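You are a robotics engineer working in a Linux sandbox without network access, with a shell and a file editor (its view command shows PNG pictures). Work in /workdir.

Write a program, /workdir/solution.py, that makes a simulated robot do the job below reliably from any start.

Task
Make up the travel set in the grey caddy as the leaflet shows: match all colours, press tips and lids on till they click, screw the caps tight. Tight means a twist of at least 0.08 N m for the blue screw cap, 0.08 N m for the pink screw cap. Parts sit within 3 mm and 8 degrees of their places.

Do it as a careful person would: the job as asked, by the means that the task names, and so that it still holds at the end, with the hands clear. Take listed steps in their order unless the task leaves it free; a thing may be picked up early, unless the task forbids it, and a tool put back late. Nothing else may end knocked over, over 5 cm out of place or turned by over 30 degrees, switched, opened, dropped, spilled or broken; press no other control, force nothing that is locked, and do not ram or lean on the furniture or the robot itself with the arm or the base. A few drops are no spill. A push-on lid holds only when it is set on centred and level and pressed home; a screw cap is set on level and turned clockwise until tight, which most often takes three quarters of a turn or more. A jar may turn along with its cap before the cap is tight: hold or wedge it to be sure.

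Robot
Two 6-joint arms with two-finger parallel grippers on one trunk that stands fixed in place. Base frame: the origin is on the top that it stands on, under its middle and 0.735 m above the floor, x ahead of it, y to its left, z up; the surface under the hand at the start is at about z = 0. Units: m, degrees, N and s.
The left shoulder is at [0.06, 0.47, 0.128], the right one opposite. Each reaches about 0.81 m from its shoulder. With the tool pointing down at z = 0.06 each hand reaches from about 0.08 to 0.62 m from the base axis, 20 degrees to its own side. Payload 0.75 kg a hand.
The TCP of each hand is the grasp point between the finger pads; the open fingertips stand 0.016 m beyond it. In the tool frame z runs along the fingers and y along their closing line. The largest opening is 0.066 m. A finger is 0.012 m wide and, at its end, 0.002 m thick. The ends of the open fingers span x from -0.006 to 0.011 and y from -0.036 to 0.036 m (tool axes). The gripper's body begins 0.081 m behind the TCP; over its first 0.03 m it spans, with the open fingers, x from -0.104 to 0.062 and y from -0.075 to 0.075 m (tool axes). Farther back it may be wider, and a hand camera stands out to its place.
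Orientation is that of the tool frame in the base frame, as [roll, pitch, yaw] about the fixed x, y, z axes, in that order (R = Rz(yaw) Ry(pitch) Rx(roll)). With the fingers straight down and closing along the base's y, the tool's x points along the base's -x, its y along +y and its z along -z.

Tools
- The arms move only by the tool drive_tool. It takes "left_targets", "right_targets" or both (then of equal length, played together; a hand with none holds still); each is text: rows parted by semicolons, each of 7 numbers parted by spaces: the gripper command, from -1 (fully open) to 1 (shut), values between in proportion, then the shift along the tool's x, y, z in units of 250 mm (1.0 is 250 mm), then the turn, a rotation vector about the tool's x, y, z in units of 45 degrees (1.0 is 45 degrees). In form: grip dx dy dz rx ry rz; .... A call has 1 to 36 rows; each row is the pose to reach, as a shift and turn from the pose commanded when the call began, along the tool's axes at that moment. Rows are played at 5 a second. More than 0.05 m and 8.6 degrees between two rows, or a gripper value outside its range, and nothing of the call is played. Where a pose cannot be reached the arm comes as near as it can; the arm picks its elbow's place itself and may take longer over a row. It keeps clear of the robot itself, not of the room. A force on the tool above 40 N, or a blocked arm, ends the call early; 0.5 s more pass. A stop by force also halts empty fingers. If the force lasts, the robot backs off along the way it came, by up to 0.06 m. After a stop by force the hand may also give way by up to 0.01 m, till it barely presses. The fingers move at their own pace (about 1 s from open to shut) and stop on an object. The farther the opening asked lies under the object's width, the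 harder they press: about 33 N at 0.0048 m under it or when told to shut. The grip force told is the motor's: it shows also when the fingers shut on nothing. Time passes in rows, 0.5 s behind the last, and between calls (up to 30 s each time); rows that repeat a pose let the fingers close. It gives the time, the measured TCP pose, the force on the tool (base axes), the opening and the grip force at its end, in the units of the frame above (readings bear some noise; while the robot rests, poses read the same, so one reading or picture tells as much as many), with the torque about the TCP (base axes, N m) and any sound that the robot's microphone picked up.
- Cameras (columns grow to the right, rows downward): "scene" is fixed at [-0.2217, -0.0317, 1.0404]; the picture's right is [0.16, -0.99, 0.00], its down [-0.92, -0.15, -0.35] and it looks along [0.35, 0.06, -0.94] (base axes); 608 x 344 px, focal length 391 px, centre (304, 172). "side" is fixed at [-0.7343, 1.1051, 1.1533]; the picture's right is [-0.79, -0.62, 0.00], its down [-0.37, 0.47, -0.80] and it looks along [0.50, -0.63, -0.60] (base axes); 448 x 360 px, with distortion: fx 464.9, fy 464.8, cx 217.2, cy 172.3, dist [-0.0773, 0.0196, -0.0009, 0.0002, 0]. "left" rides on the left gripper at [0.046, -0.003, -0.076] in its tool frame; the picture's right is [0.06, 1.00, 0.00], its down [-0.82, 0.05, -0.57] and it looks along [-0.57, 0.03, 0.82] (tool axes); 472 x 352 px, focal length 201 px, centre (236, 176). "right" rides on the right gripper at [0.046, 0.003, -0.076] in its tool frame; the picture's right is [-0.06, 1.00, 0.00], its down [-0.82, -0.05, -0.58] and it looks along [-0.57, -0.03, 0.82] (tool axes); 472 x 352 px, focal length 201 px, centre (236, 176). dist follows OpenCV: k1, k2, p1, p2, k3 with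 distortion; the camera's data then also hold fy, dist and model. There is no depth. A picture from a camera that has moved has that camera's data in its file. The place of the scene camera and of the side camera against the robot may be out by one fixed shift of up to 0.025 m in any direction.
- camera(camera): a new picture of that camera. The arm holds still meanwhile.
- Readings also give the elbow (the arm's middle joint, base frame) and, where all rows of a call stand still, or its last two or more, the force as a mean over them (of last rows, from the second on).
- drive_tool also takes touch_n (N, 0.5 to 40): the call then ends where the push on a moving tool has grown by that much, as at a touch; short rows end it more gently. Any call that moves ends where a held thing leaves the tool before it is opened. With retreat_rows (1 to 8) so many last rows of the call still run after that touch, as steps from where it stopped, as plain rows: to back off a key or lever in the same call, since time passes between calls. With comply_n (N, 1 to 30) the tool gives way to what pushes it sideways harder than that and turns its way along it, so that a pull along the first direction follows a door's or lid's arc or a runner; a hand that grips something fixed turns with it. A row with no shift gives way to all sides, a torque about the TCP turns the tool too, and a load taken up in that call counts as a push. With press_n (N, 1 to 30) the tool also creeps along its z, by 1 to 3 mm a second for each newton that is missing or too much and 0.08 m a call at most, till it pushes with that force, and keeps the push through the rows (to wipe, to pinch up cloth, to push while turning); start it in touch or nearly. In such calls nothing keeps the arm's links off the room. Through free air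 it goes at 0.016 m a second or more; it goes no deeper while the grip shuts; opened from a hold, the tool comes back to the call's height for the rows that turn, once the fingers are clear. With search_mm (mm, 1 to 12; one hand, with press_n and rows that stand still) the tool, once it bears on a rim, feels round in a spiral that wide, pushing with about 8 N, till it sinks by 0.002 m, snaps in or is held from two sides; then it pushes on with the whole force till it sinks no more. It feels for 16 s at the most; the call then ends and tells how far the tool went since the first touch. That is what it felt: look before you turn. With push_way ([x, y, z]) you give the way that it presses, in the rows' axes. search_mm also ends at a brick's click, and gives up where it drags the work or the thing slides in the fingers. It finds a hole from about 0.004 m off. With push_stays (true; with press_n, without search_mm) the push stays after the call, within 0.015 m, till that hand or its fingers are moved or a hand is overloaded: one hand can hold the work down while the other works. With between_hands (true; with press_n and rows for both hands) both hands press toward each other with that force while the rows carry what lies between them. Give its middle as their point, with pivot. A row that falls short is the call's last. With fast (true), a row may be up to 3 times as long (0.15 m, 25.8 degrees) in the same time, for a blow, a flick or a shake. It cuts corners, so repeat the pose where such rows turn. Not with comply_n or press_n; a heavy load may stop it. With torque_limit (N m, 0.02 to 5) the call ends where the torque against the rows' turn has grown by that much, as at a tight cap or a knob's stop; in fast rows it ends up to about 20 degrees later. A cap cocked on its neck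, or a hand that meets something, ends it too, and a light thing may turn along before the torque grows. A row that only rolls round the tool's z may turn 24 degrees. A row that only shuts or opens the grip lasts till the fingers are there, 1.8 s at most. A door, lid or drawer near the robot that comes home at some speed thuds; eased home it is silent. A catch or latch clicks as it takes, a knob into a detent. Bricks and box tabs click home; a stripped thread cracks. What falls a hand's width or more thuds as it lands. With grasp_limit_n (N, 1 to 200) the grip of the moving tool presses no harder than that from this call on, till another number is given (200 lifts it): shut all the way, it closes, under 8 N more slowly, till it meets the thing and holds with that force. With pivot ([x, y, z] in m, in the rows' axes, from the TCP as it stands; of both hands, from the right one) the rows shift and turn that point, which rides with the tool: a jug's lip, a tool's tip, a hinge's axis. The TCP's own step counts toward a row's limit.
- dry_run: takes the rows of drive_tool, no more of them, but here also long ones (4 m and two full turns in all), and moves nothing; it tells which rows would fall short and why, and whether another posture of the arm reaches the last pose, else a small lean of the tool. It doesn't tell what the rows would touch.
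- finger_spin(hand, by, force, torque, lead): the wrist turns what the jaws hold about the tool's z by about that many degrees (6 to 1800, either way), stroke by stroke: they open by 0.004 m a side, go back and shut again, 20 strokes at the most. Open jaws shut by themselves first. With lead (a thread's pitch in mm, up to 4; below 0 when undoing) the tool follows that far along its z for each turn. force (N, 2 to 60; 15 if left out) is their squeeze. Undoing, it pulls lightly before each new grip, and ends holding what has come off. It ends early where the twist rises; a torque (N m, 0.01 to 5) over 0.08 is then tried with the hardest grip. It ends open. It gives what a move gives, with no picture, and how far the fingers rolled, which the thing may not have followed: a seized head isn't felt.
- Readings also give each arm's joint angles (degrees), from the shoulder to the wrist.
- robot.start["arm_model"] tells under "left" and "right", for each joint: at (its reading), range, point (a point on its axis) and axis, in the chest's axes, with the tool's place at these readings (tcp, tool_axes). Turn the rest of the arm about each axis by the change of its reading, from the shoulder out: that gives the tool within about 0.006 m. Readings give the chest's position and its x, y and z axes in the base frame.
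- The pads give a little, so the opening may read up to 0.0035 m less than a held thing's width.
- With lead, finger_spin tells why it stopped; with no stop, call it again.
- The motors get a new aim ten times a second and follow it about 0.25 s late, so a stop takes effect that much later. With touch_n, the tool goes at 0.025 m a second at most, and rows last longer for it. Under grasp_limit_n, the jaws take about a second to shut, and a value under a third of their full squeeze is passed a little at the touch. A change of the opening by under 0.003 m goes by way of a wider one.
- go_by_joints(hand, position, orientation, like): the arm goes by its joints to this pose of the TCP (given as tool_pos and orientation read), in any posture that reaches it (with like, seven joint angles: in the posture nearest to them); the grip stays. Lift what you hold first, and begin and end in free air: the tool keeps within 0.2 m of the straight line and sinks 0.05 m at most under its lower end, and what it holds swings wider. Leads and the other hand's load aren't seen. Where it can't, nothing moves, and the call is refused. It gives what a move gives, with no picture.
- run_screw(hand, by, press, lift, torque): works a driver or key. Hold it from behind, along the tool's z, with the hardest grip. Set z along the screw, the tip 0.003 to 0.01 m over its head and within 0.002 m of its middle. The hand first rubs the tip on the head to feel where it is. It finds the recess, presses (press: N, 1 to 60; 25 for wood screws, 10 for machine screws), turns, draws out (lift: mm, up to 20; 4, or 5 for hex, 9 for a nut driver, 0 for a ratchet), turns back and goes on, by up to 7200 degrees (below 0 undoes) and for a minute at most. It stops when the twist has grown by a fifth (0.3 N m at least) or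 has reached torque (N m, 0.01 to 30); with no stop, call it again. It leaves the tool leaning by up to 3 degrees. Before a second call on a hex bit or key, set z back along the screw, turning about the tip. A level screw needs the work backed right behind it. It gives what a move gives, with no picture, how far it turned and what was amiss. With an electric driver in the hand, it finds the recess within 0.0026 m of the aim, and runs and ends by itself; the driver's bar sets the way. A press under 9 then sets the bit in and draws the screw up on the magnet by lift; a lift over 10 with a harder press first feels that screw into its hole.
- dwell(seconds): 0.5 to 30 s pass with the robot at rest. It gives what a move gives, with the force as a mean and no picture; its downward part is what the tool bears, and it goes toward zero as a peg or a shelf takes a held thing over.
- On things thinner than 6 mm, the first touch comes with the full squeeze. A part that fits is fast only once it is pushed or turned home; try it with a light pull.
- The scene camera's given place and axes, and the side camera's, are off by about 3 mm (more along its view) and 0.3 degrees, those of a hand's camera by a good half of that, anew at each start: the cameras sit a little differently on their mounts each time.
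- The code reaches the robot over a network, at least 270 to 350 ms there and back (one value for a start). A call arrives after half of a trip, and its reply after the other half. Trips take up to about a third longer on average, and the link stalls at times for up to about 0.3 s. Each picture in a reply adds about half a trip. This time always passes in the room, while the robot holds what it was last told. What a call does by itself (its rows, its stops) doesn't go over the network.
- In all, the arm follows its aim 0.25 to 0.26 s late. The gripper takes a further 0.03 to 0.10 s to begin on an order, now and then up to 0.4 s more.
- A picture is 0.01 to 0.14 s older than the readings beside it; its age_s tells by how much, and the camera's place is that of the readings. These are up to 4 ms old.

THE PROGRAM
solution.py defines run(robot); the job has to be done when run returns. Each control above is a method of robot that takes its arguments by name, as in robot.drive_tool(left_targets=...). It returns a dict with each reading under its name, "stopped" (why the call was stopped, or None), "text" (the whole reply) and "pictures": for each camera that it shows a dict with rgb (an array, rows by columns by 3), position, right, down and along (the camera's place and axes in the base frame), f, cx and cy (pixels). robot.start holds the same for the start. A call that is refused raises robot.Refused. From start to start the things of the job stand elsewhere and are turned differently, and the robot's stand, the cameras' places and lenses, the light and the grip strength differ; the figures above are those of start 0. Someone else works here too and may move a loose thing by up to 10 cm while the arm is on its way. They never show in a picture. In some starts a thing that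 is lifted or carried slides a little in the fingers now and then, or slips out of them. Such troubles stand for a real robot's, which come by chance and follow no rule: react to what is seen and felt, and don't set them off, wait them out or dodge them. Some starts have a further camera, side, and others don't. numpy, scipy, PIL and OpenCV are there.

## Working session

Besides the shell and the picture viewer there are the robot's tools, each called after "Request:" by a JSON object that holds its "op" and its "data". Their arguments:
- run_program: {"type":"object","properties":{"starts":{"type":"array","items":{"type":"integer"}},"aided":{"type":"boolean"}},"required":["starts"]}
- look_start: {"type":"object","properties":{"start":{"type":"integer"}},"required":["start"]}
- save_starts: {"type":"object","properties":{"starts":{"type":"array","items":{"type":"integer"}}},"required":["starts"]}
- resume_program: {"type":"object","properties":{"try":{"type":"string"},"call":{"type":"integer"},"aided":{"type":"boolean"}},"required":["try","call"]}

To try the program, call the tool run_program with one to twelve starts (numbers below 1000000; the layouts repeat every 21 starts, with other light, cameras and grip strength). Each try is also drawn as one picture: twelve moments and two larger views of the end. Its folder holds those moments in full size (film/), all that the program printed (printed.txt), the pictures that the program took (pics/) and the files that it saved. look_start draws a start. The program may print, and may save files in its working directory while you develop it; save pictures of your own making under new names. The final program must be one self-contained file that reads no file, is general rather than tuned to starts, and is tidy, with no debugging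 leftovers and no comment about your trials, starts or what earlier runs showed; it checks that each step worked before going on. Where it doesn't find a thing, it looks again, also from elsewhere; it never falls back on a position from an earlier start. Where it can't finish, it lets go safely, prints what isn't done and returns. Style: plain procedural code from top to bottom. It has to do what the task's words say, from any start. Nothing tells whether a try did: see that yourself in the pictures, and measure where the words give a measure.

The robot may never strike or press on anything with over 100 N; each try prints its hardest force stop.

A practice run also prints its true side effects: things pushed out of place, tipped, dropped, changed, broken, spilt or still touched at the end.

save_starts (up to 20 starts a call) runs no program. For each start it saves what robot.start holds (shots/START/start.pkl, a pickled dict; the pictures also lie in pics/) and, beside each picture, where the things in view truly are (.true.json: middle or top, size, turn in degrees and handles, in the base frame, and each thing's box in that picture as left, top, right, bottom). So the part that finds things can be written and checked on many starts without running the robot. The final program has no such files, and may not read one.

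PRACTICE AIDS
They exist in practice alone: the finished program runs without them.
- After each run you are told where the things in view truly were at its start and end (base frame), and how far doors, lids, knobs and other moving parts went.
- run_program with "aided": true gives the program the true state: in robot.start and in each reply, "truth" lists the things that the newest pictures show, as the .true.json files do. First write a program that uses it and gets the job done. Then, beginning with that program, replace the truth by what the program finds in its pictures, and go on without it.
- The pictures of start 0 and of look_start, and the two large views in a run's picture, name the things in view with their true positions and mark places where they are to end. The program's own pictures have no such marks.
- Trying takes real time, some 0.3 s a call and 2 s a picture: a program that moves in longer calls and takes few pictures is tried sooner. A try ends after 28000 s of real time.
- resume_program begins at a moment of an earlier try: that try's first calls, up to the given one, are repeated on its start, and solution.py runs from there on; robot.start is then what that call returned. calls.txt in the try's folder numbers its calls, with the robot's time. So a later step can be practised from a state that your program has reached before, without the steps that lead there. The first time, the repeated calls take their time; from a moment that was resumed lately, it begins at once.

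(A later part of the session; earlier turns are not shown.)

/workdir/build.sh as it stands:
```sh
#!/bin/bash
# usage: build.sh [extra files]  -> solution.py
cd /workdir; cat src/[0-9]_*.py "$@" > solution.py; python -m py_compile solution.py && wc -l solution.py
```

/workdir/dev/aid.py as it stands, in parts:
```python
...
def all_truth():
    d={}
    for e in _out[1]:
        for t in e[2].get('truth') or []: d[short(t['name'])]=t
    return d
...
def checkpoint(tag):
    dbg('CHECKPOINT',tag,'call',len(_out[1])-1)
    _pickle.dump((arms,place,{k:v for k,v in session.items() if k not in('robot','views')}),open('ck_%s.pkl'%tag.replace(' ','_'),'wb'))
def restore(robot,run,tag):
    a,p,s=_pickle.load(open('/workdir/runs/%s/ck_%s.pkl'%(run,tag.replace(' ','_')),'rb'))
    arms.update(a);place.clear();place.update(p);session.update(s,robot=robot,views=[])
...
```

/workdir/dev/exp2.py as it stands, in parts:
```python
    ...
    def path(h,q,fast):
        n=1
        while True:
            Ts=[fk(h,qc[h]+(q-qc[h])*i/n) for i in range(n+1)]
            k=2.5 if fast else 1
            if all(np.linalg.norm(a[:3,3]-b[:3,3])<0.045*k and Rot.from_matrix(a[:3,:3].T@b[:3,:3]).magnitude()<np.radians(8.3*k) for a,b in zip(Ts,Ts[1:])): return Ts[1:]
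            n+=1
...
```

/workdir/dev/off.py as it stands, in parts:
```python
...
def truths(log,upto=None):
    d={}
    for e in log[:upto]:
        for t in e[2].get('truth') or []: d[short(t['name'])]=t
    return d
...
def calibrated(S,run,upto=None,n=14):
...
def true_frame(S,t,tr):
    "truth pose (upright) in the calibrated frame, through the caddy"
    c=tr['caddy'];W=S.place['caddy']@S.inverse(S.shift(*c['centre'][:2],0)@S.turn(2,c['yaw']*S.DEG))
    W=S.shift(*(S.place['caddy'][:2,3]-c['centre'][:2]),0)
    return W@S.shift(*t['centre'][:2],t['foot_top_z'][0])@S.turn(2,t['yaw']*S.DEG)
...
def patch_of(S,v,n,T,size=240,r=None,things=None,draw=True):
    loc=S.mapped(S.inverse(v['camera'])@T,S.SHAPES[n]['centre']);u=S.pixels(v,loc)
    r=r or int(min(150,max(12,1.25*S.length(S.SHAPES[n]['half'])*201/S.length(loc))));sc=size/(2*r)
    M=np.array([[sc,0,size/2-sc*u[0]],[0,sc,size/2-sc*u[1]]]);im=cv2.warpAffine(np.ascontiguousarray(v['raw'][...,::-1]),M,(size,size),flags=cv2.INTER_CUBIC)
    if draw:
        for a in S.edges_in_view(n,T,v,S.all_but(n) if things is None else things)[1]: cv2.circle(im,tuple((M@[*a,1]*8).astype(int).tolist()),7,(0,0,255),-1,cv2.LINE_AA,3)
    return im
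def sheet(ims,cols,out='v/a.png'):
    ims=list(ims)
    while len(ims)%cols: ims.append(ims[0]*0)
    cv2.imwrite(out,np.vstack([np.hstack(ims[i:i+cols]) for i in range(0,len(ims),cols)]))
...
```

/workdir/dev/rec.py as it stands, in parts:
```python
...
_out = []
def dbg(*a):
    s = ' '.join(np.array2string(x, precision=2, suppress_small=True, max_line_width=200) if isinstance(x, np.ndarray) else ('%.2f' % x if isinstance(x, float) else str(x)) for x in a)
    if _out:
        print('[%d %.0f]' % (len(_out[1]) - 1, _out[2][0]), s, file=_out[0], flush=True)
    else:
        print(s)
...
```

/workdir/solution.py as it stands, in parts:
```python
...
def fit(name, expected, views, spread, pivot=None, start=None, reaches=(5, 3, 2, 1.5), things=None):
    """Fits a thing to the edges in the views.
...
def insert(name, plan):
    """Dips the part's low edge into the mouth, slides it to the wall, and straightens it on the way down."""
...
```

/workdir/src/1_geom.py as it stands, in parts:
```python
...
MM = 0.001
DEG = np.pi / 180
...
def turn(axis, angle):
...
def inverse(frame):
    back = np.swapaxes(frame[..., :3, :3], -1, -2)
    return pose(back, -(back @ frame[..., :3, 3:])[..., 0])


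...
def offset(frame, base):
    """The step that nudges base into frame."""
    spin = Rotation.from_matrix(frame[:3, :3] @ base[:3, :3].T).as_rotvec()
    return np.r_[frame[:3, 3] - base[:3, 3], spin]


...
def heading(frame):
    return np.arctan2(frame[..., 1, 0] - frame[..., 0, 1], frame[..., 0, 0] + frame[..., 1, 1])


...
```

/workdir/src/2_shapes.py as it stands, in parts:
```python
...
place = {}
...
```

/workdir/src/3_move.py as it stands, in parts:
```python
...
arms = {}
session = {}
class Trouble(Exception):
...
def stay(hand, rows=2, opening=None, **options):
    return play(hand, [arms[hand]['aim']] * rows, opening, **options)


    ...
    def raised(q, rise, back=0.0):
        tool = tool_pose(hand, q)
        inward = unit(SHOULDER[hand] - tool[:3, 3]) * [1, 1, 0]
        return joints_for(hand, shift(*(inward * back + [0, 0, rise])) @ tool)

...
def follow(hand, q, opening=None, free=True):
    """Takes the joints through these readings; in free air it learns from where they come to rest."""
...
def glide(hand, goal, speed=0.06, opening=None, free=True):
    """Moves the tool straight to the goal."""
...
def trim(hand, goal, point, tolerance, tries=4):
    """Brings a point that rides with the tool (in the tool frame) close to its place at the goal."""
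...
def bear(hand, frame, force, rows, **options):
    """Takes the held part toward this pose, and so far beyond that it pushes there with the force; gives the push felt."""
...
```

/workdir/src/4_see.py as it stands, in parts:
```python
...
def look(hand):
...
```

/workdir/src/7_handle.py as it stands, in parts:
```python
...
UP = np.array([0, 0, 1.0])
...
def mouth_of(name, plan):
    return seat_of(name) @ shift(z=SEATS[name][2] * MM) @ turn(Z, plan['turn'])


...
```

```bash
cd /workdir && grep -v -E "trim|caddy|CHECK|  way" runs/015_start2/dbg.txt | cut -c1-150 | sed 's/  */ /g'
```

```text
[48 71] misses [0.87 1.9 3.67 3.48 1.91 2.65 1.94 2.51 2.05 1.12 1.24]
[48 71] blue bottle {'cost': 0.01, 'hand': 'left', 'pinch': (0, 40, 7), 'slant': 0.0, 'spin': 0.0, 'opening': 0.04, 'release': 0.04, 'turn': 0.0}
[50 78] loose blue bottle 0.88 92.49 [ 0.8 0.28 -0.77 0.31 -0.23 0.53]
[52 80] loose blue bottle 0.89 197.15 [ 0.83 0.42 -0.81 0.33 -0.29 0.4 ]
[54 82] loose blue bottle 0.90 306.54 [ 0.84 0.37 -0.59 0.39 -0.27 0.45]
[55 84] gripped 24.80
[55 84] hold [-0.11 0. -0.92 -0. -0.16 0. ]
[57 86] held blue bottle 0.82 98.96 [-0.19 -0.42 0. 0.07 -0.01 -0.06] or 96.06 [-0.2 -0.43 0.04 0.08 0. -0.28]
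[59 90] held blue bottle 0.87 104.97 [-0.12 -0.49 0.01 0.14 -0.05 -0.05] or 107.86 [-0.22 -0.49 0.12 0.26 -0.08 -0.17]
[61 92] held blue bottle 0.82 98.98 [-0.08 -0.51 0.02 0.14 0.02 -0.03] or 102.24 [-0.26 -0.52 0.3 0.28 0.15 -0.03]
[62 94] hover [-1.98 0.32 5.79 0.23 8.92 0.28]
[63 95] dip [-1.82 0.57 -1.55 0.18 8.85 -0.11] 1.50
[64 97] dip [-0.73 0.46 -2.39 0.24 8.63 -0.12] 3.60
[65 99] slide [ 1.35 0.37 -4.18 0.34 8.69 -0.42] 1.10
[66 101] straight [ 2.5 1.46 -6.92 0.6 -0.36 -0.26] -0.50
[67 102] sink [ 1.99 0.9 -8.12 0.39 -0.28 -0.36] 1.80
[68 104] down -11.12 [ 2.13 0.75 -10.53 0.32 -0.35 -0.35] 1.70
[69 106] down -14.12 [ 1.96 0.85 -14.05 0.18 -0.34 -0.24] 1.10
[70 107] down -17.12 [ 1.94 1.05 -17.06 0.26 -0.28 -0.24] 1.70
[71 108] down -20.12 [ 2.15 0.98 -19.57 0.11 -0.41 -0.13] 1.20
[72 110] down -23.12 [ 2.16 0.98 -21.08 0.11 -0.41 -0.13] 8.50
[76 114] seated blue bottle 0.84 70.73 [-0.32 0.07 -0.03 -0.38 0.05 0.16]
[76 114] truth [0.008, 0.074]
[76 114] blue tip {'cost': 0.01, 'hand': 'left', 'pinch': (0, 15.5, 2), 'slant': 0.0, 'spin': 0.52, 'opening': 0.03, 'release': 0.02, 'turn': -0.52}
[78 119] loose blue tip 0.74 31.36 [ 0.85 0.02 -0.2 -0.03 -0.02 -0. ]
[80 121] loose blue tip 0.67 61.01 [ 0.93 -0.07 -0.44 -0.07 -0.05 -1.1 ]
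[82 123] loose blue tip 0.70 104.23 [ 1.03 -0.13 -0.73 -0.08 -0.11 -1.41]
[83 126] gripped 9.20
[83 126] hold [-0.45 0. -0.81 0. 0. 0.31]
[85 127] held blue tip 0.82 40.09 [ 0.02 -0.27 0.02 0.01 0.02 0.01] or 43.53 [-1.37 -0.26 2.3 0.04 2.67 0.11]
[87 130] seated blue bottle 0.79 35.46 [-0.2 -0.01 -0.01 -0.34 -0.39 0.08]
[87 130] held blue tip 0.58 27.85 [-0.04 -0.23 0.01 -0. -0.02 0.01] or 33.47 [-2.79 -0.08 4.38 -0.01 0.62 0.1 ]
[89 132] seated blue bottle 0.76 21.31 [-0.18 -0.07 -0.01 0.19 -0.37 0.03]
[89 132] held blue tip 0.51 25.13 [ 0.02 -0.3 0.01 0.01 -0.01 0.01] or 34.04 [-2.57 -0.18 4.52 0.01 -4.1 0.17]
[91 136] hover [-1.8 -0.2 3.69 0.05 12.84 0.16]
[92 137] dip [-0.83 -1.1 -1.7 -0.13 12.87 0.09] 1.60
[93 139] dip [-0.78 -0.7 -2.72 -0.15 12.78 0.09] 2.50
[94 141] slide [ 3.22 0.01 -4.04 0.02 12.54 -0.04] -0.90
[95 143] straight [ 3.53 0.82 -6.71 0.15 -0.2 0.05] 0.50
[96 145] sink [ 1.37 0.19 -7.31 -0.07 0.24 0.05] 2.40
[97 146] > drive_tool heard: snap
[97 146] down -10.31 [ 2.1 0.46 -8.52 0.07 -0.09 0.05] 7.40
[101 150] seated blue tip 0.47 21.67 [ 0.01 0.36 -0.03 -0.42 -0.08 -0.01]
[101 150] truth [0.067, 0.091]
[101 150] blue cap {'cost': 0.01, 'hand': 'left', 'pinch': (0, 21, 8), 'slant': 0.0, 'spin': 0.0, 'opening': 0.04, 'release': 0.03, 'turn': 0.0}
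[103 156] loose blue cap 0.98 61.75 [ 0.94 0.09 -0.22 -0.06 -0.01 -0.06]
[105 159] loose blue cap 0.96 129.55 [ 1.09 0.1 -0.14 -0.13 0.01 -0.92]
[107 161] loose blue cap 0.94 197.71 [ 1.17 0.19 -0.18 -0.15 0.08 -5.75]
[108 163] gripped 21.40
[108 163] hold [ 0.32 -0. -1.98 0.01 0.15 4.45]
[110 164] held blue cap 0.76 58.38 [-0.02 -0.41 0.03 -0. 0.01 -0.01] or 58.50 [-0.39 -0.37 0.63 0.03 0.85 -0.23]
[112 168] seated blue bottle 0.81 38.48 [-0.16 0.16 -0.04 -0.38 -0.5 -0.03]
[112 168] held blue cap 0.69 53.23 [ 0.06 -0.41 0.04 0.03 0.01 -0.01] or 60.47 [-0.55 -0.38 1.02 0.13 1.44 -0.62]
[115 172] seated blue bottle 0.90 31.06 [-0.04 -0.05 -0.01 0.18 -0.27 -0.05]
[115 172] held blue cap 0.61 47.11 [ 0.08 -0.36 0.04 0. 0.01 -0.01] or 57.69 [ 0.57 -0.32 0.25 -0.01 5.63 0.03]
[117 175] hover [ 1.56 -0.02 4.02 0.05 4.93 -0.05]
[118 177] dip [ 0.82 -0.24 -1.61 -0.06 4.84 -0.03] 0.70
[119 178] dip [ 1. -0.28 -2.71 -0.06 4.84 -0.03] 2.60
[120 180] slide [-0.49 -0.83 -4.32 -0.17 4.75 -0.13] 0.30
[121 182] straight [-3.41 -0.47 -3.49 -0.11 0.62 -0.34] -1.40
[122 184] sink [-3.36 -0.48 -3.38 -0.12 0.52 -0.34] 0.30
[125 187] seated blue bottle 0.69 24.35 [-0.22 -0.04 0. 0.12 -1.08 -0.32]
[125 187] held blue cap 0.55 42.29 [-0.19 -0.32 0. -0.02 0.05 -0.01] or 49.48 [-0.59 -0.34 0.99 -0.01 3.81 0.02]
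[127 190] hover [ 1.09 -0.28 4.55 -0.07 5.12 0.15]
[128 191] dip [ 1.04 -0.81 -0.17 -0.07 5.12 0.16] 1.00
[129 193] dip [ 1.19 -0.74 -1.98 -0.08 5.02 0.16] 1.00
[130 194] dip [ 1.24 -0.96 -3.19 -0.08 5.02 0.17] 1.30
[131 196] slide [ 0.15 -0.54 -4.08 -0.07 5.12 0.07] -0.70
[132 198] straight [-2.77 -0.63 -4.08 -0.14 0.8 -0.34] -2.00
[133 200] sink [-1.61 -0.66 -4.28 -0.18 0.5 -0.34] 0.20
[136 203] seated blue bottle 0.80 25.94 [-0.09 -0.02 0.01 0.02 -0.36 -0.3 ]
[136 203] held blue cap 0.52 40.03 [-0.12 -0.41 0.01 -0.01 0.06 -0.01] or 44.78 [ 0.13 -0.36 0.56 -0.03 6.78 0.24]
[140 208] hover [ 2.08 -1.73 4.11 -0.24 5.07 -0.3 ]
[141 210] dip [ 2.09 -1.53 -0.11 -0.24 5.07 -0.29] 1.90
[142 212] dip [ 2.21 -1.61 -1.92 -0.24 5.07 -0.19] 1.90
[143 213] dip [ 2.11 -1.54 -3.93 -0.2 4.98 -0.18] 1.30
[144 215] slide [-0.1 -0.78 -4.51 0.19 5.04 0.4 ] -0.20
[145 217] straight [-3.52 0.98 -4.1 0.02 1.01 0.42] -0.70
[146 219] sink [-2.16 2.13 -4.01 0.13 0.51 0.02] -0.50
[149 221] seated blue bottle 0.75 24.99 [-0.09 0.04 0.01 -0.1 -0.14 -0.38]
[149 221] held blue cap 0.57 43.88 [-0.08 -0.54 0.01 -0.02 0.05 -0. ] or 50.65 [ 0.19 -0.44 0.53 -0.07 6.68 0.89]
[151 225] hover [ 1.66 -0.49 5.06 -0.1 5.07 0.19]
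[152 226] dip [ 1.63 -0.35 -0.37 -0.15 4.93 0. ] 1.70
[153 228] dip [ 1.41 -0.32 -1.17 -0.15 4.93 0. ] 0.70
[154 230] dip [ 1.53 -0.4 -2.28 -0.15 4.93 0.01] 1.60
[155 231] slide [-0.96 0.17 -3.04 0.16 5.41 0.48] 0.00
[156 234] straight [-3.81 1.75 -2.36 -0.05 1.2 0.42] -1.20
[157 235] sink [-2.5 2.68 -2.36 0.25 0.79 0.12] -1.70
[160 238] seated blue bottle 0.48 16.25 [-0.34 -0.12 0. 0.36 -1.34 0. ]
[160 238] held blue cap 0.63 48.13 [-0.17 -0.53 -0.02 -0.01 0.08 -0. ] or 54.37 [-0.59 -0.47 0.92 -0.02 3.42 0.29]
[164 244] hover [1.53 0.79 4.97 0.12 4.96 0.04]
[165 246] dip [ 1.48 0.93 -0.04 0.22 5.13 0.16] 1.60
[166 247] dip [ 1.47 0.56 -2.96 0.04 4.87 0.46] 2.30
[167 249] dip [ 1.32 0.55 -3.46 0.04 4.87 0.46] 2.60
[168 250] slide [-0.9 1.39 -4.25 -0.01 4.94 -0.24] -0.30
[169 253] straight [-3.83 0.33 -4.38 -0.03 0.76 -0.01] -1.60
[170 254] sink [-2.83 0.04 -4.68 -0. 0.62 -0.01] 0.00
[171 256] down -7.68 [-2.41 0.07 -4.88 -0. 0.62 -0.01] 5.20
[172 258] turned 0 [-0.65 -0.48 -5.43] q6 -31.03 lag [ 0.47 0.35 -0.42] 8.00 [0.08, -0.04, -0.01] 21.40
[173 260] turned 1 [-0.87 -0.43 -5.84] q6 -61.01 lag [ 0.53 0.2 -0.17] 5.50 [0.14, -0.01, 0.06] 21.40
[174 262] turned 2 [-0.64 -0.91 -5.97] q6 -90.92 lag [ 0.56 0.13 -0.21] 3.90 [0.12, -0.01, 0.07] 21.40
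[175 264] turned 3 [-0.29 -0.9 -6.22] q6 -120.77 lag [ 0.05 0.09 -0.26] 4.10 [0.12, -0.01, 0.11] 21.40
[176 266] turned 4 [-0.81 -1.26 -6.87] q6 -150.58 lag [-0.02 0.14 -0.43] 5.00 [0.11, 0.02, 0.04] 21.40
[176 266] regrip [ 80.01 24.25 82.23 -2.46 74.27 -180.45]
[183 283] turned 6 [-1.12 -0.8 -6.77] q6 -0.30 lag [ 0.46 0.13 -0.57] 7.80 [-0.11, 0.02, 0.05] 21.40
[184 286] turned 7 [-0.79 -0.72 -6.84] q6 -29.84 lag [ 0.37 0.3 -0.42] 7.30 [0.1, 0.04, 0.04] 21.40
[185 288] turned 8 [-0.6 -0.87 -6.94] q6 -59.57 lag [ 0.46 0.17 -0.41] 4.80 [0.05, -0.04, 0.05] 21.40
[186 290] turned 9 [-0.34 -0.81 -7.57] q6 -89.11 lag [ 0.39 0.19 -0.5 ] 4.40 [0.03, -0.05, 0.06] 21.40
[187 292] turned 10 [-0.39 -1.51 -7.72] q6 -118.45 lag [ 0.04 0.16 -0.86] 3.30 [-0.05, 0.05, 0.07] 21.40
[188 294] turned 11 [-0.53 -1.64 -7.87] q6 -148.36 lag [-0.14 0.09 -0.23] 4.60 [-0.03, 0.02, 0.06] 21.40
[188 294] regrip [ 80.02 24.31 82.34 -2.46 74.1 -178.23]
[195 310] turned 13 [ 1.29 -2.34 -9.58] q6 1.46 lag [ 0.48 0.31 -0.33] 6.10 [-0.03, -0.1, 0.06] 21.40
[196 310] seated blue bottle 0.83 21.66 [-0.08 0.15 -0. -0.21 -0.9 -0.06]
[196 310] held blue cap 0.22 16.99 [ 0.11 -0.01 -0.01 -0.02 0.02 0. ] or 40.41 [-1.17 -0.35 -0.77 -0.05 1.9 0.46]
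[196 310] SLID
[200 315] seated blue cap 0.47 30.77 [ 1.12 -0.63 0.1 1.09 2.01 -0. ]
[200 315] truth [0.066, 0.097]
[200 315] case {'cost': 0.69, 'hand': 'right', 'pinch': (-18, 13, 3), 'slant': 0.0, 'spin': 5.24, 'opening': 0.04, 'release': 0.03, 'turn': 0.0}
[203 324] loose case 0.83 125.88 [-0.82 -0.94 0.22 -0.06 0.16 -0.32]
[205 326] loose case 0.81 234.23 [-0.84 -0.74 0.37 -0.07 0.31 -0.39]
[207 328] loose case 0.77 321.97 [-0.87 -0.77 0.38 -0.12 0.51 -0.27]
[208 330] gripped 23.00
[208 330] hold [ 0.81 -0.05 -2.19 0. 0.12 0.34]
[210 332] held case 0.59 56.79 [ 0.15 -0.33 0.07 0.02 0.07 -0.24] or 67.21 [-0.4 -0.43 1.59 0.08 -0.17 -0.53]
[212 336] held case 0.74 76.07 [ 0.3 -0.38 0.06 0.02 0.11 0.08] or 77.78 [-0.01 -0.38 1.11 0.08 0.47 0.47]
[214 338] held case 0.73 74.63 [ 0.27 -0.34 0.06 0.02 0.04 -0.09] or 80.76 [-0.11 -0.38 1.23 0.11 -0.01 0.5 ]
[215 340] hover [-1.88 -0.01 6.09 0.3 6.73 0.04]
[216 342] dip [-1. -1.48 -1.29 -0.21 6.77 -0.1 ] 4.40
[217 344] slide [ 1.38 0.52 -1.14 -0.05 6.61 -0.1 ] 0.70
[218 346] straight [ 3.49 -0.02 -3.72 -0.28 -0.95 -0.42] -1.40
[219 348] sink [ 2.41 -0.07 -5.09 -0.09 -0.7 -0.01] 3.70
[220 349] down -8.09 [ 2.26 -0.15 -5.42 -0.15 -0.58 0.09] 11.30
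[224 354] seated case 0.89 129.52 [-0.42 0.48 0.1 0.44 0.65 0.3 ]
[224 354] truth [0.022, 0.039]
[224 354] green lid {'cost': 0.46, 'hand': 'right', 'pinch': (0, 6.5, 4), 'slant': 0.0, 'spin': 2.36, 'opening': 0.05, 'release': 0.04, 'turn': 0.79}
[226 359] loose green lid 0.75 40.02 [ 0.26 -0.26 -0.47 -0.04 -0.01 3.34]
[228 361] loose green lid 0.94 74.93 [ 0.03 -0.82 -0.41 -4.58 0.59 -3.92]
[230 363] loose green lid 0.89 151.98 [ 0.05 -0.64 -0.63 -0.05 0.12 -3.97]
[231 365] gripped 27.80
[231 365] hold [-0.27 -0. -0.33 -0.01 4.83 -0.2 ]
[233 367] held green lid 0.85 51.00 [ 0.04 -0.16 0.04 0.01 0.02 0.01] or 54.00 [-0.19 -0.18 0.61 0.03 -0.86 0.33]
[235 372] seated case 0.64 62.21 [ 0.14 0.68 0.05 -0.81 -0.05 0.22]
[235 372] held green lid 0.83 49.50 [-0.19 -0.19 -0.08 0.01 -0.01 -0.01] or 49.50 [ 0.09 -0.2 -1.04 0.03 2.25 -0.24]
[237 374] seated case 0.50 55.95 [ 0.21 1.4 0.25 -0.16 0.23 -0.21]
[237 374] held green lid 0.72 43.48 [-0.17 -0.22 -0.04 0. -0.01 0.01] or 44.95 [ 0.19 -0.19 -0.68 0.02 0.37 0.5 ]
[237 374] hover [ 2.23 -0.27 5.95 0.28 6.46 0.41]
[238 377] dip [ 3.51 0.6 -0.8 0.29 6.41 -0.1 ] 4.30
[239 379] slide [ 0.02 -0.39 -2.34 -0.17 6.73 -0.24] -0.10
[240 381] straight [ 0.08 -0.18 -3.35 -0.19 -0.13 -0.16] -0.30
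[241 382] sink [ 0.22 -0.04 -5.84 -0.06 -0.31 -0.06] 2.10
[242 384] down -8.84 [ 0.18 0.04 -6.35 -0.08 -0.21 -0.05] 9.80
[243 386] > drive_tool heard: snap
[243 386] press 8 [ 0.75 0.09 -7.42 0.21 -0.16 0.24] 10.70
[247 390] seated green lid 0.81 44.71 [-0.16 -0.16 -0. 0.14 -0.06 -0.01]
[247 390] truth [0.031, 0.043]
[247 390] white lid {'cost': 2.47, 'hand': 'right', 'pinch': (0, 6.5, 4), 'slant': 0.0, 'spin': 0.52, 'opening': 0.05, 'release': 0.04, 'turn': 1.83}
[249 395] loose white lid 0.80 43.19 [-0.46 0.14 0.12 0.01 -0.03 0.06]
[251 398] loose white lid 0.84 91.99 [-0.47 0.21 0.39 -0.03 -0.01 -0.08]
[253 400] loose white lid 0.74 125.17 [-0.5 0.35 0.5 -0. -0.06 -6.34]
[254 402] gripped 28.10
[254 402] hold [-0.21 0. -1.54 -0. -0.05 6.21]
[256 403] held white lid 0.50 29.34 [ 0.05 -0.24 0.02 -0. -0. -0. ] or 39.68 [ 0.15 -0.32 0.65 0.03 -6.42 0.68]
[258 407] seated case 0.75 76.06 [ 0.5 0.45 0.08 -0.4 0.15 -0.05]
[258 407] held white lid 0.37 21.99 [ 0.01 0.15 -0.02 0.01 0.01 -0. ] or 26.63 [-2.91 -0.32 3.18 -0.03 -2.03 -0.52]
[260 410] seated case 0.92 49.50 [ 0.49 0.31 0.03 -0.36 0.08 0.17]
[260 410] held white lid 0.57 33.71 [ 0.02 -0.25 -0.06 0.01 -0.01 -0. ] or 35.38 [ 0.55 -0.27 -1.31 -0.01 0.31 0.06]
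[261 412] hover [ 2.09 -0.11 4.74 -0.05 6.97 0.07]
[262 413] dip [ 1.97 0.18 -0.53 0.2 7.28 0.32] 3.80
[263 415] slide [-0.57 -0.84 -2.76 -0.01 7.07 0. ] -0.40
[264 417] straight [-0.51 -0.47 -3.1 0.06 0.03 0.1 ] -0.30
[265 419] sink [-0.69 -0.3 -4.5 0.06 0.25 0.11] 6.80
[266 420] down -7.50 [-0.7 -0.3 -4.5 0.06 0.26 0.01] 8.10
[267 422] > drive_tool heard: snap
[267 422] press 8 [ 0.05 -0.48 -5.48 0.23 0.16 0.22] 11.30
[271 426] seated white lid 0.56 30.21 [ 0.01 0.98 0.05 -0.35 -0.11 0.01]
[271 426] truth [0.031, 0.043]
[271 426] mirror {'cost': 0.01, 'hand': 'right', 'pinch': (0, 48, 7), 'slant': 0.0, 'spin': 3.14, 'opening': 0.02, 'release': 0.01, 'turn': 0.0}
[273 429] loose mirror 0.81 52.73 [-0.14 -3.91 0.15 0. 0.05 -0.67]
[275 432] loose mirror 0.74 103.49 [-0.32 -3.92 -0.17 0.04 0.16 -0.71]
[277 434] loose mirror 0.64 143.36 [-0.45 -3.19 -0.3 -0.06 0.32 -0.66]
[278 436] gripped 2.80
[278 436] hold [-0.21 -0. -1.91 0. 0.06 -0. ]
[280 437] held mirror 0.73 61.03 [-0.29 -0.21 0.02 0.01 -0.01 0.11] or 97.28 [-2.64 -0.21 0.52 0.31 3.15 0.4 ]
[280 437] SLID
[282 440] held mirror 0.58 54.29 [-0.18 -0.18 0.02 -0.02 -0.01 -0.39] or 52.10 [ 2.35 -0.27 2.78 0.03 -7.13 -0.42]
[284 442] held mirror 0.51 47.29 [-0.06 -0.15 0.01 -0.02 0.07 -0.24] or 74.44 [-5.21 -0.24 2.96 -0.13 7.46 -0.38]
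[284 442] SLID
[287 447] hover [-1.64 -0.47 7.01 -0.07 12.78 0.14]
[288 449] dip [-2.11 -1.93 -1.28 -0.44 12.88 0.43] -0.40
[289 450] dip [-2.95 -1.69 -3.46 -0.41 13.17 0.34] 0.80
[290 452] dip [-2.6 -1.77 -4.47 -0.4 13.02 0.25] 0.40
[291 454] slide [-1.01 -2.42 -5.28 -0.42 13.03 0.35] 0.40
[292 456] straight [ 2.68 -1.35 -5.01 -0.17 -0.31 0.27] -0.90
[293 458] sink [-0.05 -2.06 -6.57 -0.43 0.12 0.09] 0.20
[294 459] down -9.57 [ 0.61 -1. -8.53 -0.01 -0.17 0.13] 4.40
[295 460] down -12.57 [ 0.79 -1.28 -11.76 -0.07 -0.09 0.35] 4.50
[296 462] down -15.57 [ 0.76 -1.24 -12.95 -0. -0.16 0.36] 7.90
[300 466] seated mirror 0.70 52.92 [ 0.13 -0.05 0.01 0.18 0.03 0.09]
[300 466] truth [0.015, 0.08]
[300 466] applicator {'cost': 0.14, 'hand': 'left', 'pinch': (0, 38, 6), 'slant': 0.21, 'spin': 0.0, 'opening': 0.03, 'release': 0.02, 'turn': 0.0}
[303 474] loose applicator 0.79 50.48 [ 0.41 0.18 0.35 0.02 -0.04 -0.83]
[305 476] loose applicator 0.79 111.05 [ 0.64 0.29 0.1 0.09 -0.32 -2.24]
[307 478] loose applicator 0.73 160.40 [ 0.71 0.28 -0.1 0.17 -0.39 -0.93]
[308 480] gripped 10.80
[308 480] hold [-0.18 0. -0.85 -0.32 -0. -1.49]
[310 481] held applicator 0.70 72.94 [-0.58 -0.32 -0.01 0.15 -0.12 -0.3 ] or 83.42 [-1.25 -0.2 0.91 0.14 0.45 -2.95]
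[312 485] held applicator 0.64 66.72 [-0.52 -0.25 0.01 0.11 -0.18 -0.22] or 70.21 [-0.48 -0.07 -0.16 0.15 -0.46 -2.97]
[314 487] held applicator 0.61 63.07 [-0.36 -0.34 0. 0.11 -0.18 -0.21] or 67.12 [-0.03 -0.12 -0.63 0.18 -0.63 -3.18]
[315 489] hover [-1.73 0.33 2.72 0.19 11.92 -0.18]
[316 491] dip [-0.71 -0.91 -3.76 -0.04 11.72 0.19] 1.70
[317 492] dip [-0.97 -0.58 -4.64 -0.03 11.82 0.1 ] 2.00
[318 494] dip [-0.99 -0.65 -5.67 -0.13 11.72 0.12] 1.60
[319 495] slide [ 2.07 -0.39 -6.33 0.03 11.41 0.16] 1.10
[320 498] straight [ 5.22 0.07 -8.96 -0.04 -1.21 -0.07] -0.30
[321 499] sink [ 3.54 -0.46 -7.06 -0.12 -0.9 0.15] -1.20
[322 501] down -10.06 [ 2.08 -0.54 -10.16 -0.19 -0.4 0.18] 2.00
[323 502] down -13.06 [ 1.98 -0.56 -12.77 -0.19 -0.2 0.1 ] 2.50
[324 504] down -16.06 [ 1.85 -0.66 -14.57 -0.19 -0.2 0.1 ] 1.60
[325 505] down -19.06 [ 2.12 -0.8 -17.38 -0.18 -0.1 0.11] 1.70
[326 507] down -22.06 [ 1.54 -0.56 -19.68 -0.18 0. 0.11] 4.00
[327 508] down -25.06 [ -0.02 -0.82 -19.98 -0.26 0.41 0.14] 5.60
[331 512] seated applicator 0.90 55.14 [ 0.07 -0.21 0.06 0.54 0.17 -0.04]
[331 512] truth [0.008, 0.068]
[331 512] real 720 cpu 21
```

```bash
cd /workdir && for s in 1 8; do echo == $s; grep -E "hover|dip|slide|straight|sink|down|>|turned|regrip|SLID|press |gripped" runs/015_start$s/dbg.txt | cut -c1-130 | sed 's/  */ /g' | tail -n +12 | head -42; done
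cat > t35.py <<'E'
import sys;sys.path.insert(0,'dev')
from off import *
import solution as S
run='015_start2'
log,V=calibrated(S,run)
by={v['call']:v for v in V}
tr=truths(log,49)
ims=[]
for n,calls in (('blue tip',(78,80,82)),('mirror',(273,275,277)),('blue cap',(105,107)),('applicator',(305,307))):
    T=true_frame(S,tr[n],tr);vs=[by[c] for c in calls]
    f=S.fit(n,T,vs,(3,3,0.5,0.1,0.1,2),reaches=(8,5,3,2,1.5),things={});print(n,f['move'],f['share'])
    for v in vs: ims.append(patch_of(S,v,n,f['pose'],size=300,things={}))
sheet(ims,5)
E
python t35.py
```

```text
== 1
[77 112] down -16.87 [ 0.42 -0.72 -14.78 0.01 0.04 -0.25] 1.30
[78 114] down -19.87 [ 0.67 -0.73 -17.98 0.01 -0.1 -0.25] 1.40
[79 115] down -22.87 [ 0.45 -0.51 -20.49 0.01 -0.1 -0.25] 0.40
[80 117] down -25.87 [ 0.45 -0.51 -20.99 0.01 -0.1 -0.25] 9.10
[92 133] gripped 9.20
[101 144] hover [-1.83 0.79 3.47 0.27 12.98 0.23]
[102 146] dip [-0.89 0.66 -0.74 0.25 12.89 0.22] 1.10
[103 147] dip [-1.61 0.21 -3.99 0.13 13.45 -0.12] 0.00
[104 149] dip [-1.39 0.1 -5.58 0.06 13.57 -0.11] 0.50
[105 151] slide [ 4.26 0.2 -5.97 0.08 12.84 -0.15] 1.90
[106 153] straight [ 3.83 1.24 -6.24 0.19 -0.3 0.12] 0.20
[107 154] sink [ 1.92 0.41 -6.25 -0.03 0.07 -0.18] -0.30
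[108 156] down -9.25 [ 2.25 0.49 -7.64 0.02 -0.15 -0.18] 2.70
[109 157] > drive_tool heard: snap
[109 157] down -12.25 [ 2.04 0.07 -8.54 -0.08 -0.13 -0.18] 8.60
[120 174] gripped 21.50
[129 186] hover [1.43 0.57 4.91 0.09 4.75 0.51]
[130 188] dip [ 0.63 -0.34 -1.17 -0.19 5.23 0.02] 0.70
[131 189] dip [ 0.98 -0.63 -3.37 -0.19 5.23 0.02] 0.80
[132 190] dip [ 1.77 -0.16 -5.18 -0.12 5.11 0.01] 4.70
[133 192] slide [-0.11 -0.03 -4.99 0.05 4.96 0.01] -1.10
[134 194] straight [-2.76 0.03 -4.98 0.02 0.86 -0.02] -1.20
[135 196] sink [-1.43 -0.16 -4.59 0.05 0.54 -0.32] -1.30
[136 197] down -7.59 [-2.07 -0.05 -5.49 -0.02 0.66 -0.32] 6.50
[137 199] turned 0 [-0.35 0.12 -6.2 ] q6 -43.38 lag [ 0.12 -0.02 -0.65] 7.00 [-0.17, -0.03, 0.06] 21.50
[138 201] turned 1 [-0.1 0.47 -6.22] q6 -73.68 lag [ 0.2 -0.05 -0.38] 1.30 [-0.17, -0.06, 0.05] 21.50
[139 203] turned 2 [-0.25 0.28 -6.63] q6 -103.71 lag [-0.08 -0.06 -0.54] 5.30 [0.02, 0.12, 0.05] 21.50
[140 205] turned 3 [-0.1 0.42 -6.65] q6 -134.18 lag [-0.42 -0.15 -0.23] 3.60 [-0.06, 0.02, 0.05] 21.50
[141 207] turned 4 [ 0.03 0.13 -6.84] q6 -164.68 lag [-0.41 -0.18 -0.22] 2.00 [-0.1, 0.0, 0.05] 21.50
== 8
[74 111] down -20.10 [ 1.8 1.5 -20.66 0.13 -0.51 -0.38] 1.20
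[75 113] down -23.10 [ 1.82 1.72 -21.56 0.12 -0.51 -0.37] 4.50
[76 114] down -26.10 [ 1.77 1.78 -21.62 0.26 -0.36 -0.34] 11.50
[88 136] gripped 9.10
[92 140] SLID
[94 142] hover [-1.43 0.06 4.14 -0.1 13.25 0.13]
[95 145] dip [-1.17 -0.91 -1.52 -0.11 13.01 0.17] 1.60
[96 146] dip [-0.99 -0.71 -2.72 0.01 13. 0.08] 1.60
[97 148] dip [-1.65 -0.72 -4.32 0.01 13.1 0.09] 0.90
[98 149] slide [ 2.75 -0.75 -4.24 -0.02 12.7 0.06] -0.30
[99 152] straight [ 3.13 -0.14 -5.16 -0.18 -0.2 -0.01] 0.40
[100 153] sink [-1.4 -0.27 -6. -0.24 0.3 -0.26] -1.00
[101 155] > drive_tool heard: snap
[101 155] down -9.00 [ 0.17 0.18 -8.89 -0.07 -0.1 0.11] 6.50
[113 174] gripped 21.10
[122 186] hover [ 1.47 -0.11 5.78 0.09 4.96 0.2 ]
[123 188] dip [ 1.81 -0.66 -2.23 -0.16 4.77 -0.12] 1.20
[124 190] dip [ 2.63 -0.98 -3.37 -0.21 4.64 -0.13] 4.00
[125 192] slide [ 0.93 -0.48 -3.68 -0.11 4.39 0.59] 0.40
[126 194] straight [-1.48 -0.17 -3.45 -0.38 0.21 0.43] -2.00
[127 195] sink [-1.38 -0.16 -4.16 -0.18 0.48 -0. ] 1.90
[134 204] hover [ 1.56 -0.64 4.62 -0.01 4.86 0.1 ]
[135 205] dip [ 0.85 -1.03 1.83 -0.15 5.14 -0.08] 1.50
[136 207] dip [ 1.02 -0.91 0.82 -0.2 5.23 -0.03] 1.90
[137 208] dip [ 0.82 -0.91 -1.78 -0.16 5.14 -0.02] 1.50
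[138 210] slide [-1.36 -0.95 -2.21 -0.02 5.28 0.4 ] -0.90
[139 212] straight [-4.12 -0.33 -1.56 -0.38 1.07 0.1 ] -1.30
[140 214] sink [-3.72 -0.13 -1.53 -0.26 1.05 -0.21] 0.40
[147 222] hover [ 0.97 -1.22 3.92 -0.26 5.05 -0.24]
[148 224] dip [ 1.1 -1.14 0.4 -0.27 5.04 -0.18] 2.40
[149 225] dip [ 1.01 -0.99 -0.8 -0.27 5.03 -0.16] 1.90
[150 226] dip [ 0.82 -1.11 -2.6 -0.28 5.04 -0.23] 1.70
[151 228] slide [-1.76 -0.27 -3.5 0.16 5.09 0.19] -1.00
[152 230] straight [-4.73 0.22 -2.73 -0.18 1.06 0.06] -0.60
[153 232] sink [-4.05 1.44 -2.27 -0.09 0.88 -0.29] 0.20
[160 240] hover [ 0.64 0.84 5.53 0.06 5.07 -0.24]
[161 242] dip [ 0.49 0.98 0.09 -0.26 4.8 -0.66] 0.60
[162 243] dip [ 0.66 0.8 -1.02 -0.26 4.79 -0.54] 1.40
[163 245] dip [ 0.73 0.76 -2.22 -0.35 4.84 -0.49] 1.20
[164 247] slide [-0.82 1.32 -3.13 0.01 4.94 0.07] 0.20
[165 249] straight [-3.78 1.85 -3.29 -0.2 0.71 0.1 ] -2.00
[166 250] sink [-2.86 3.08 -3.42 -0.02 0.47 -0.16] 0.30
015_start2 miss [0.87 1.9  3.67 3.48 1.91 2.65 1.94 2.51 2.05 1.12 1.24]
blue tip [ 1.   -0.08 -0.62 -0.01 -0.02 -0.05] 0.714196498576373
mirror [ 0.11 -0.54 -0.66  0.01 -0.17 -0.73] 0.7033188385857209
blue cap [ 1.3   0.29 -0.29 -0.05  0.03 -1.36] 0.9554423047047671
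applicator [ 0.64  0.14 -0.31  0.01 -0.11 -0.37] 0.5331013255387563
```

View /workdir/v/a.png

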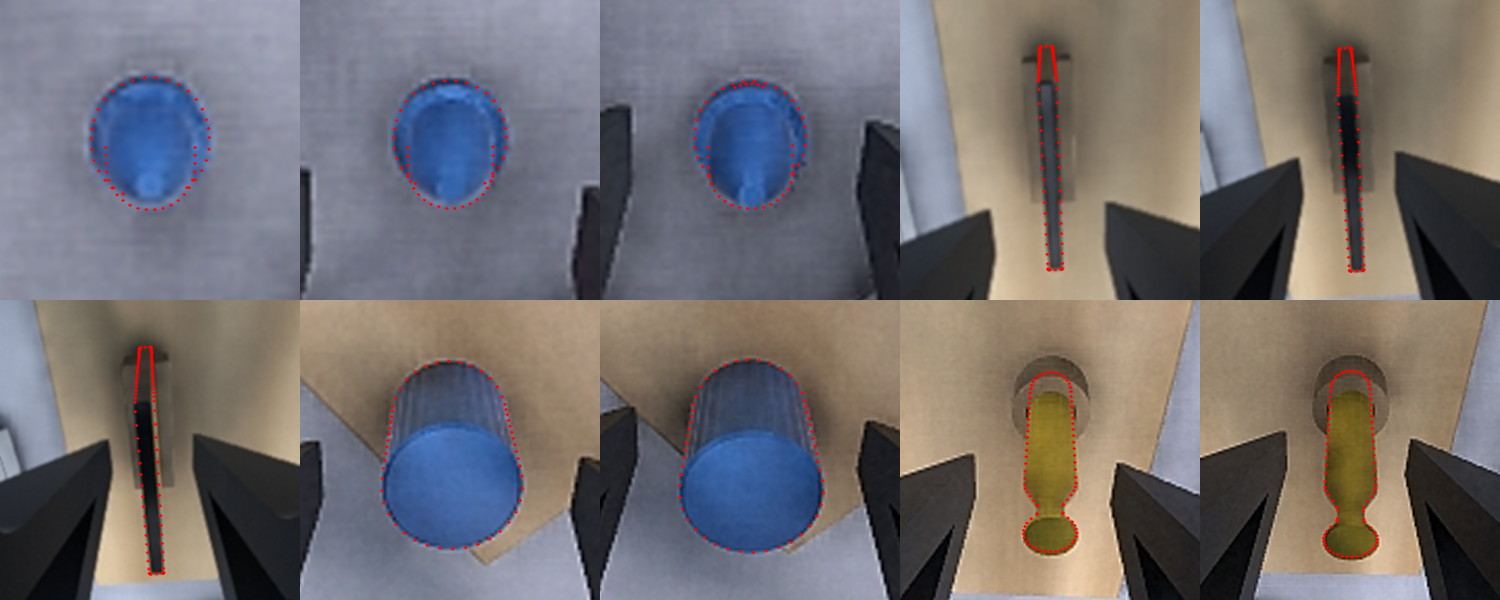

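```bash
cd /workdir && grep "CHECKPOINT on" runs/015_start*/dbg.txt; cat > dev/x2.py <<'E'

def experiment(robot):
    restore(robot,'015_start2','on blue cap');name='blue cap';hand='left';arm=arms[hand];plan={'turn':0}
    def rel(): return offset(place[name],mouth_of(name,plan))[:3]/MM
    total=0;M=mouth_of(name,plan)
    def step(a,rows):
        now=heading(inverse(M)@place[name])
        return bear(hand,raised(M,rel()[2]*MM)@turn(Z,now-a*DEG),-6*UP,rows)
    def regrip():
        follow(hand,arm['q'][None],free=False);stay(hand,1,0.034);arm['part']=None
        for j in range(4): glide(hand,place[name]@turn(Z,70*DEG*(j+1))@inverse(arm['hold']))
        place[name]=place[name]@turn(Z,280*DEG);trim(hand,place[name]@inverse(arm['hold']),[0,0,0],1*MM);stay(hand,1,0.0);arm['part']=name;dbg('regripped',arm['q']/DEG,rel())
    for k in range(60):
        a=30 if total<300 else 10
        if arm['q'][5]/DEG-a<-160: regrip()
        q0=arm['q'][5];f=step(a,5 if a>10 else 2);total+=(q0-arm['q'][5])/DEG;r=_out[1][-1][2]
        dbg('  turned',total,rel(),'lag',(arm['aim']-arm['q'])[5]/DEG,f,r[hand+'_torque'])
        if total>300 and k%3==0 or abs(r[hand+'_torque'][2])>0.14:
            look(hand);t=all_truth();dbg('   truth',[(n,t[n]['yaw'],t[n]['foot_top_z'][0]) for n in('caddy','blue bottle','blue cap')]);checkpoint('t%d'%k)
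        if session['heard'][1:] or total>620: break
E
./build.sh dev/rec.py dev/aid.py dev/x2.py
```

```text
runs/015_start1/dbg.txt:[136 197] CHECKPOINT on blue cap call 136
runs/015_start2/dbg.txt:[171 256] CHECKPOINT on blue cap call 171
1307 solution.py
```

Request:
{"op": "resume_program", "data": {"try": "015_start2", "call": 171, "aided": true}}

```text
start 2: the program ran to its end; ended at 373 s after 68 calls; force stops 0; side effects: ts blue cap is still touched; picture: runs/016_start2/film.png
truly, at the start (base frame, m): travel caddy middle [0.137, -0.044, 0.014], turned -84.0 degrees; blue dropper bottle middle [0.137, 0.098, 0.041], turned 47.0 degrees; pink dropper bottle middle [0.043, 0.226, 0.041], turned 75.0 degrees; flat lens case middle [0.256, -0.341, 0.009], turned -110.0 degrees; pocket mirror middle [0.206, -0.245, 0.037], turned -90.0 degrees; lens applicator middle [0.205, 0.175, 0.038], turned -90.0 degrees; blue dropper tip middle [0.23, -0.038, 0.012], turned -80.0 degrees; blue screw cap middle [0.223, 0.237, 0.024], turned 46.0 degrees; pink dropper tip middle [0.231, -0.083, 0.012], turned -170.0 degrees; pink screw cap middle [0.118, 0.209, 0.024], turned 149.0 degrees; white press lid middle [-0.011, -0.106, 0.006], turned -77.0 degrees; green press lid middle [-0.031, -0.173, 0.006], turned 129.0 degrees; travel set leaflet middle [0.359, -0.035, 0.133], turned -90.0 degrees; first travel set parts board middle [0.14, 0.175, 0.01], turned -90.0 degrees; second travel set parts board middle [0.14, -0.245, 0.011], turned -90.0 degrees
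truly, at the end (base frame, m): travel caddy middle [0.133, -0.046, 0.014], turned -82.0 degrees; blue dropper bottle middle [0.149, 0.012, 0.041], turned -84.0 degrees; pink dropper bottle middle [0.043, 0.226, 0.041], turned 75.0 degrees; flat lens case middle [0.256, -0.341, 0.009], turned -110.0 degrees; pocket mirror middle [0.206, -0.245, 0.037], turned -90.0 degrees; lens applicator middle [0.205, 0.175, 0.038], turned -90.0 degrees; blue dropper tip middle [0.148, 0.011, 0.079], turned -113.0 degrees; blue screw cap middle [0.148, 0.011, 0.08], turned 21.0 degrees; pink dropper tip middle [0.231, -0.083, 0.012], turned -170.0 degrees; pink screw cap middle [0.118, 0.209, 0.024], turned 150.0 degrees; white press lid middle [-0.011, -0.106, 0.006], turned -77.0 degrees; green press lid middle [-0.031, -0.173, 0.006], turned 129.0 degrees; first travel set parts board middle [0.14, 0.175, 0.01], turned -90.0 degrees; travel set leaflet middle [0.359, -0.035, 0.133], turned -90.0 degrees; second travel set parts board middle [0.14, -0.245, 0.011], turned -90.0 degrees
```

```bash
cd /workdir && grep -v -E "trim|CHECK" runs/016_start2/dbg.txt | cut -c1-150 | sed 's/  */ /g'
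```

```text
[1 258] turned 29.83 [ 0.79 -0.26 -5.63] lag -0.52 7.40 [0.05, -0.06, 0.07]
[2 260] turned 59.64 [ 1.09 -0.44 -5.74] lag -0.35 5.40 [0.14, 0.03, 0.05]
[3 262] turned 89.50 [ 1. 0.06 -6.07] lag -0.22 5.00 [0.17, 0.02, 0.07]
[4 264] turned 119.22 [ 1.27 0.02 -6.31] lag -0.41 5.50 [0.14, -0.02, 0.05]
[5 266] turned 149.15 [ 1.66 0.3 -6.47] lag -0.26 1.10 [-0.05, -0.03, 0.04]
[13 288] regripped [ 79.47 24.34 81.66 -2.31 74.51 129.24] [ 1.89 -0.7 -5.85]
[14 290] turned 178.88 [ 1.12 0.16 -5.52] lag -0.26 6.10 [-0.16, -0.04, 0.09]
[15 292] turned 208.53 [ 0.89 -0.14 -5.88] lag -0.52 4.90 [-0.17, -0.01, 0.14]
[16 294] turned 237.84 [ 0.86 0.26 -6.14] lag -0.82 5.40 [-0.09, -0.03, 0.05]
[17 296] turned 267.74 [ 1.13 0.15 -6.07] lag -0.31 7.50 [0.12, -0.05, 0.04]
[18 298] turned 297.36 [ 1.43 0.43 -6.04] lag -0.39 3.70 [-0.04, -0.09, 0.01]
[19 300] turned 327.18 [ 1.97 0.72 -6.54] lag -0.27 2.00 [-0.12, -0.1, 0.07]
[20 302] turned 336.88 [ 2. 0.76 -6.74] lag -0.33 2.10 [-0.06, -0.07, 0.07]
[21 303] turned 346.28 [ 1.92 0.81 -6.65] lag -0.59 4.80 [0.08, -0.02, 0.07]
[22 303] truth [('caddy', -82.0, 0.0), ('blue bottle', -84.0, 0.008), ('blue cap', -58.0, 0.066)]
[23 305] turned 355.89 [ 2.05 0.83 -6.65] lag -0.41 2.90 [-0.07, -0.09, 0.06]
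[24 307] turned 365.57 [ 1.8 0.82 -6.77] lag -0.38 3.40 [-0.08, -0.07, 0.04]
[25 308] turned 375.24 [ 1.9 0.7 -6.78] lag -0.40 4.00 [0.01, -0.07, 0.07]
[26 308] truth [('caddy', -82.0, 0.0), ('blue bottle', -84.0, 0.008), ('blue cap', -87.0, 0.066)]
[27 310] turned 385.12 [ 2.01 0.71 -7.1 ] lag -0.18 2.10 [-0.08, -0.1, 0.06]
[28 312] turned 394.56 [ 2.13 0.74 -7.22] lag -0.65 2.80 [-0.05, 0.11, 0.08]
[29 313] turned 404.24 [ 2.23 0.57 -7.23] lag -0.39 2.80 [-0.07, 0.08, 0.07]
[30 313] truth [('caddy', -82.0, 0.0), ('blue bottle', -84.0, 0.008), ('blue cap', -116.0, 0.065)]
[31 315] turned 414.00 [ 2.28 0.44 -7.34] lag -0.35 4.50 [0.05, 0.01, 0.08]
[32 317] turned 423.58 [ 2.24 0.29 -7.36] lag -0.45 3.10 [-0.04, 0.08, 0.07]
[33 318] turned 433.12 [ 2.05 0.03 -7.38] lag -0.54 2.20 [-0.03, -0.03, 0.07]
[34 318] truth [('caddy', -82.0, 0.0), ('blue bottle', -84.0, 0.008), ('blue cap', -146.0, 0.065)]
[42 340] regripped [ 79.35 24.43 82.2 -2.07 74.1 123.98] [ 2.11 -0.01 -7.28]
[43 341] turned 442.48 [ 1.24 1.35 -8.56] lag -0.44 6.60 [-0.11, 0.0, 0.06]
[44 343] turned 452.25 [ 1.31 1.16 -8.74] lag -0.50 8.40 [0.06, 0.01, 0.04]
[45 344] turned 462.05 [ 1.64 0.64 -8.63] lag -0.29 5.20 [0.09, 0.1, 0.08]
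[46 344] truth [('caddy', -82.0, 0.0), ('blue bottle', -84.0, 0.008), ('blue cap', -174.0, 0.065)]
[47 346] turned 471.58 [ 1.63 0.58 -9.03] lag -0.57 4.10 [0.0, 0.04, 0.06]
[48 348] turned 480.93 [ 1.7 0.44 -9.12] lag -0.77 6.90 [0.18, 0.07, 0.07]
[49 349] turned 490.97 [ 1.48 0.34 -9. ] lag -0.21 4.90 [0.0, -0.08, 0.06]
[50 349] truth [('caddy', -82.0, 0.0), ('blue bottle', -85.0, 0.008), ('blue cap', 157.0, 0.065)]
[51 351] turned 500.68 [ 1.52 0.38 -9.08] lag -0.47 5.40 [-0.06, -0.08, 0.06]
[52 353] turned 510.31 [ 1.81 0.12 -8.86] lag -0.58 5.90 [0.15, -0.04, 0.06]
[53 354] turned 519.70 [ 1.69 0.24 -8.94] lag -0.76 5.70 [-0.1, -0.01, 0.06]
[54 354] truth [('caddy', -82.0, 0.0), ('blue bottle', -85.0, 0.008), ('blue cap', 128.0, 0.064)]
[55 357] turned 529.26 [ 1.81 -0.05 -9.23] lag -0.67 8.70 [0.21, -0.02, 0.04]
[56 358] turned 539.04 [ 1.81 0.01 -9.2 ] lag -0.45 5.60 [-0.06, -0.08, 0.05]
[57 360] turned 548.93 [ 1.81 -0.01 -9.28] lag -0.23 5.00 [-0.09, -0.09, 0.09]
[58 360] truth [('caddy', -82.0, 0.0), ('blue bottle', -85.0, 0.008), ('blue cap', 99.0, 0.064)]
[59 362] turned 558.66 [ 1.91 -0.08 -9.27] lag -0.30 5.00 [0.05, -0.06, 0.07]
[60 363] turned 568.47 [ 2.06 0.04 -9.56] lag -0.22 7.80 [0.07, -0.02, 0.08]
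[61 365] turned 577.84 [ 1.8 0.25 -9.66] lag -0.60 6.10 [-0.17, 0.02, 0.08]
[62 365] truth [('caddy', -82.0, 0.0), ('blue bottle', -85.0, 0.008), ('blue cap', 70.0, 0.064)]
[63 367] turned 587.71 [ 1.83 0.24 -9.65] lag -0.25 3.20 [-0.07, -0.03, 0.05]
[64 368] turned 597.26 [ 1.89 0.08 -9.55] lag -0.59 4.50 [-0.04, -0.04, 0.02]
[65 370] turned 606.99 [ 1.89 0.03 -9.65] lag -0.32 3.30 [-0.06, -0.04, 0.05]
[66 370] truth [('caddy', -82.0, 0.0), ('blue bottle', -84.0, 0.008), ('blue cap', 40.0, 0.064)]
[67 372] turned 616.66 [ 1.81 0.23 -9.85] lag -0.36 5.20 [-0.01, -0.03, 0.03]
[68 373] turned 626.28 [ 1.75 0.28 -9.86] lag -0.45 2.20 [-0.1, -0.07, 0.05]
[68 373] real 180 cpu 1
```

```bash
cd /workdir && sed -i "s/restore(robot,'015_start2','on blue cap')/restore(robot,'016_start2','t57')/; s/a=30 if total<300 else 10/a=12/; s/step(a,5 if a>10 else 2)/step(a,2)/; s/if total>300 and k%3==0 or/if k%6==0 or/; s/total>620/total>500/; s/session\['heard'\]\[1:\]/any('crack' in h for h in session['heard'])/" dev/x2.py && grep CHECK runs/016_start2/dbg.txt | tail -2; ./build.sh dev/rec.py dev/aid.py dev/x2.py
```

```text
[62 365] CHECKPOINT t36 call 62
[66 370] CHECKPOINT t39 call 66
1307 solution.py
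```

```bash
cd /workdir && sed -i "s/'t57'/'t39'/" dev/x2.py && ./build.sh dev/rec.py dev/aid.py dev/x2.py; sed -n '1,3p;$p' runs/016_start2/calls.txt | cut -c1-150; wc -l runs/016_start2/calls.txt
```

```text
1307 solution.py
1 0.9 s go_by_joints
2 2.9 s drive_tool
3 4.0 s go_by_joints
239 373.2 s drive_tool
239 runs/016_start2/calls.txt
```

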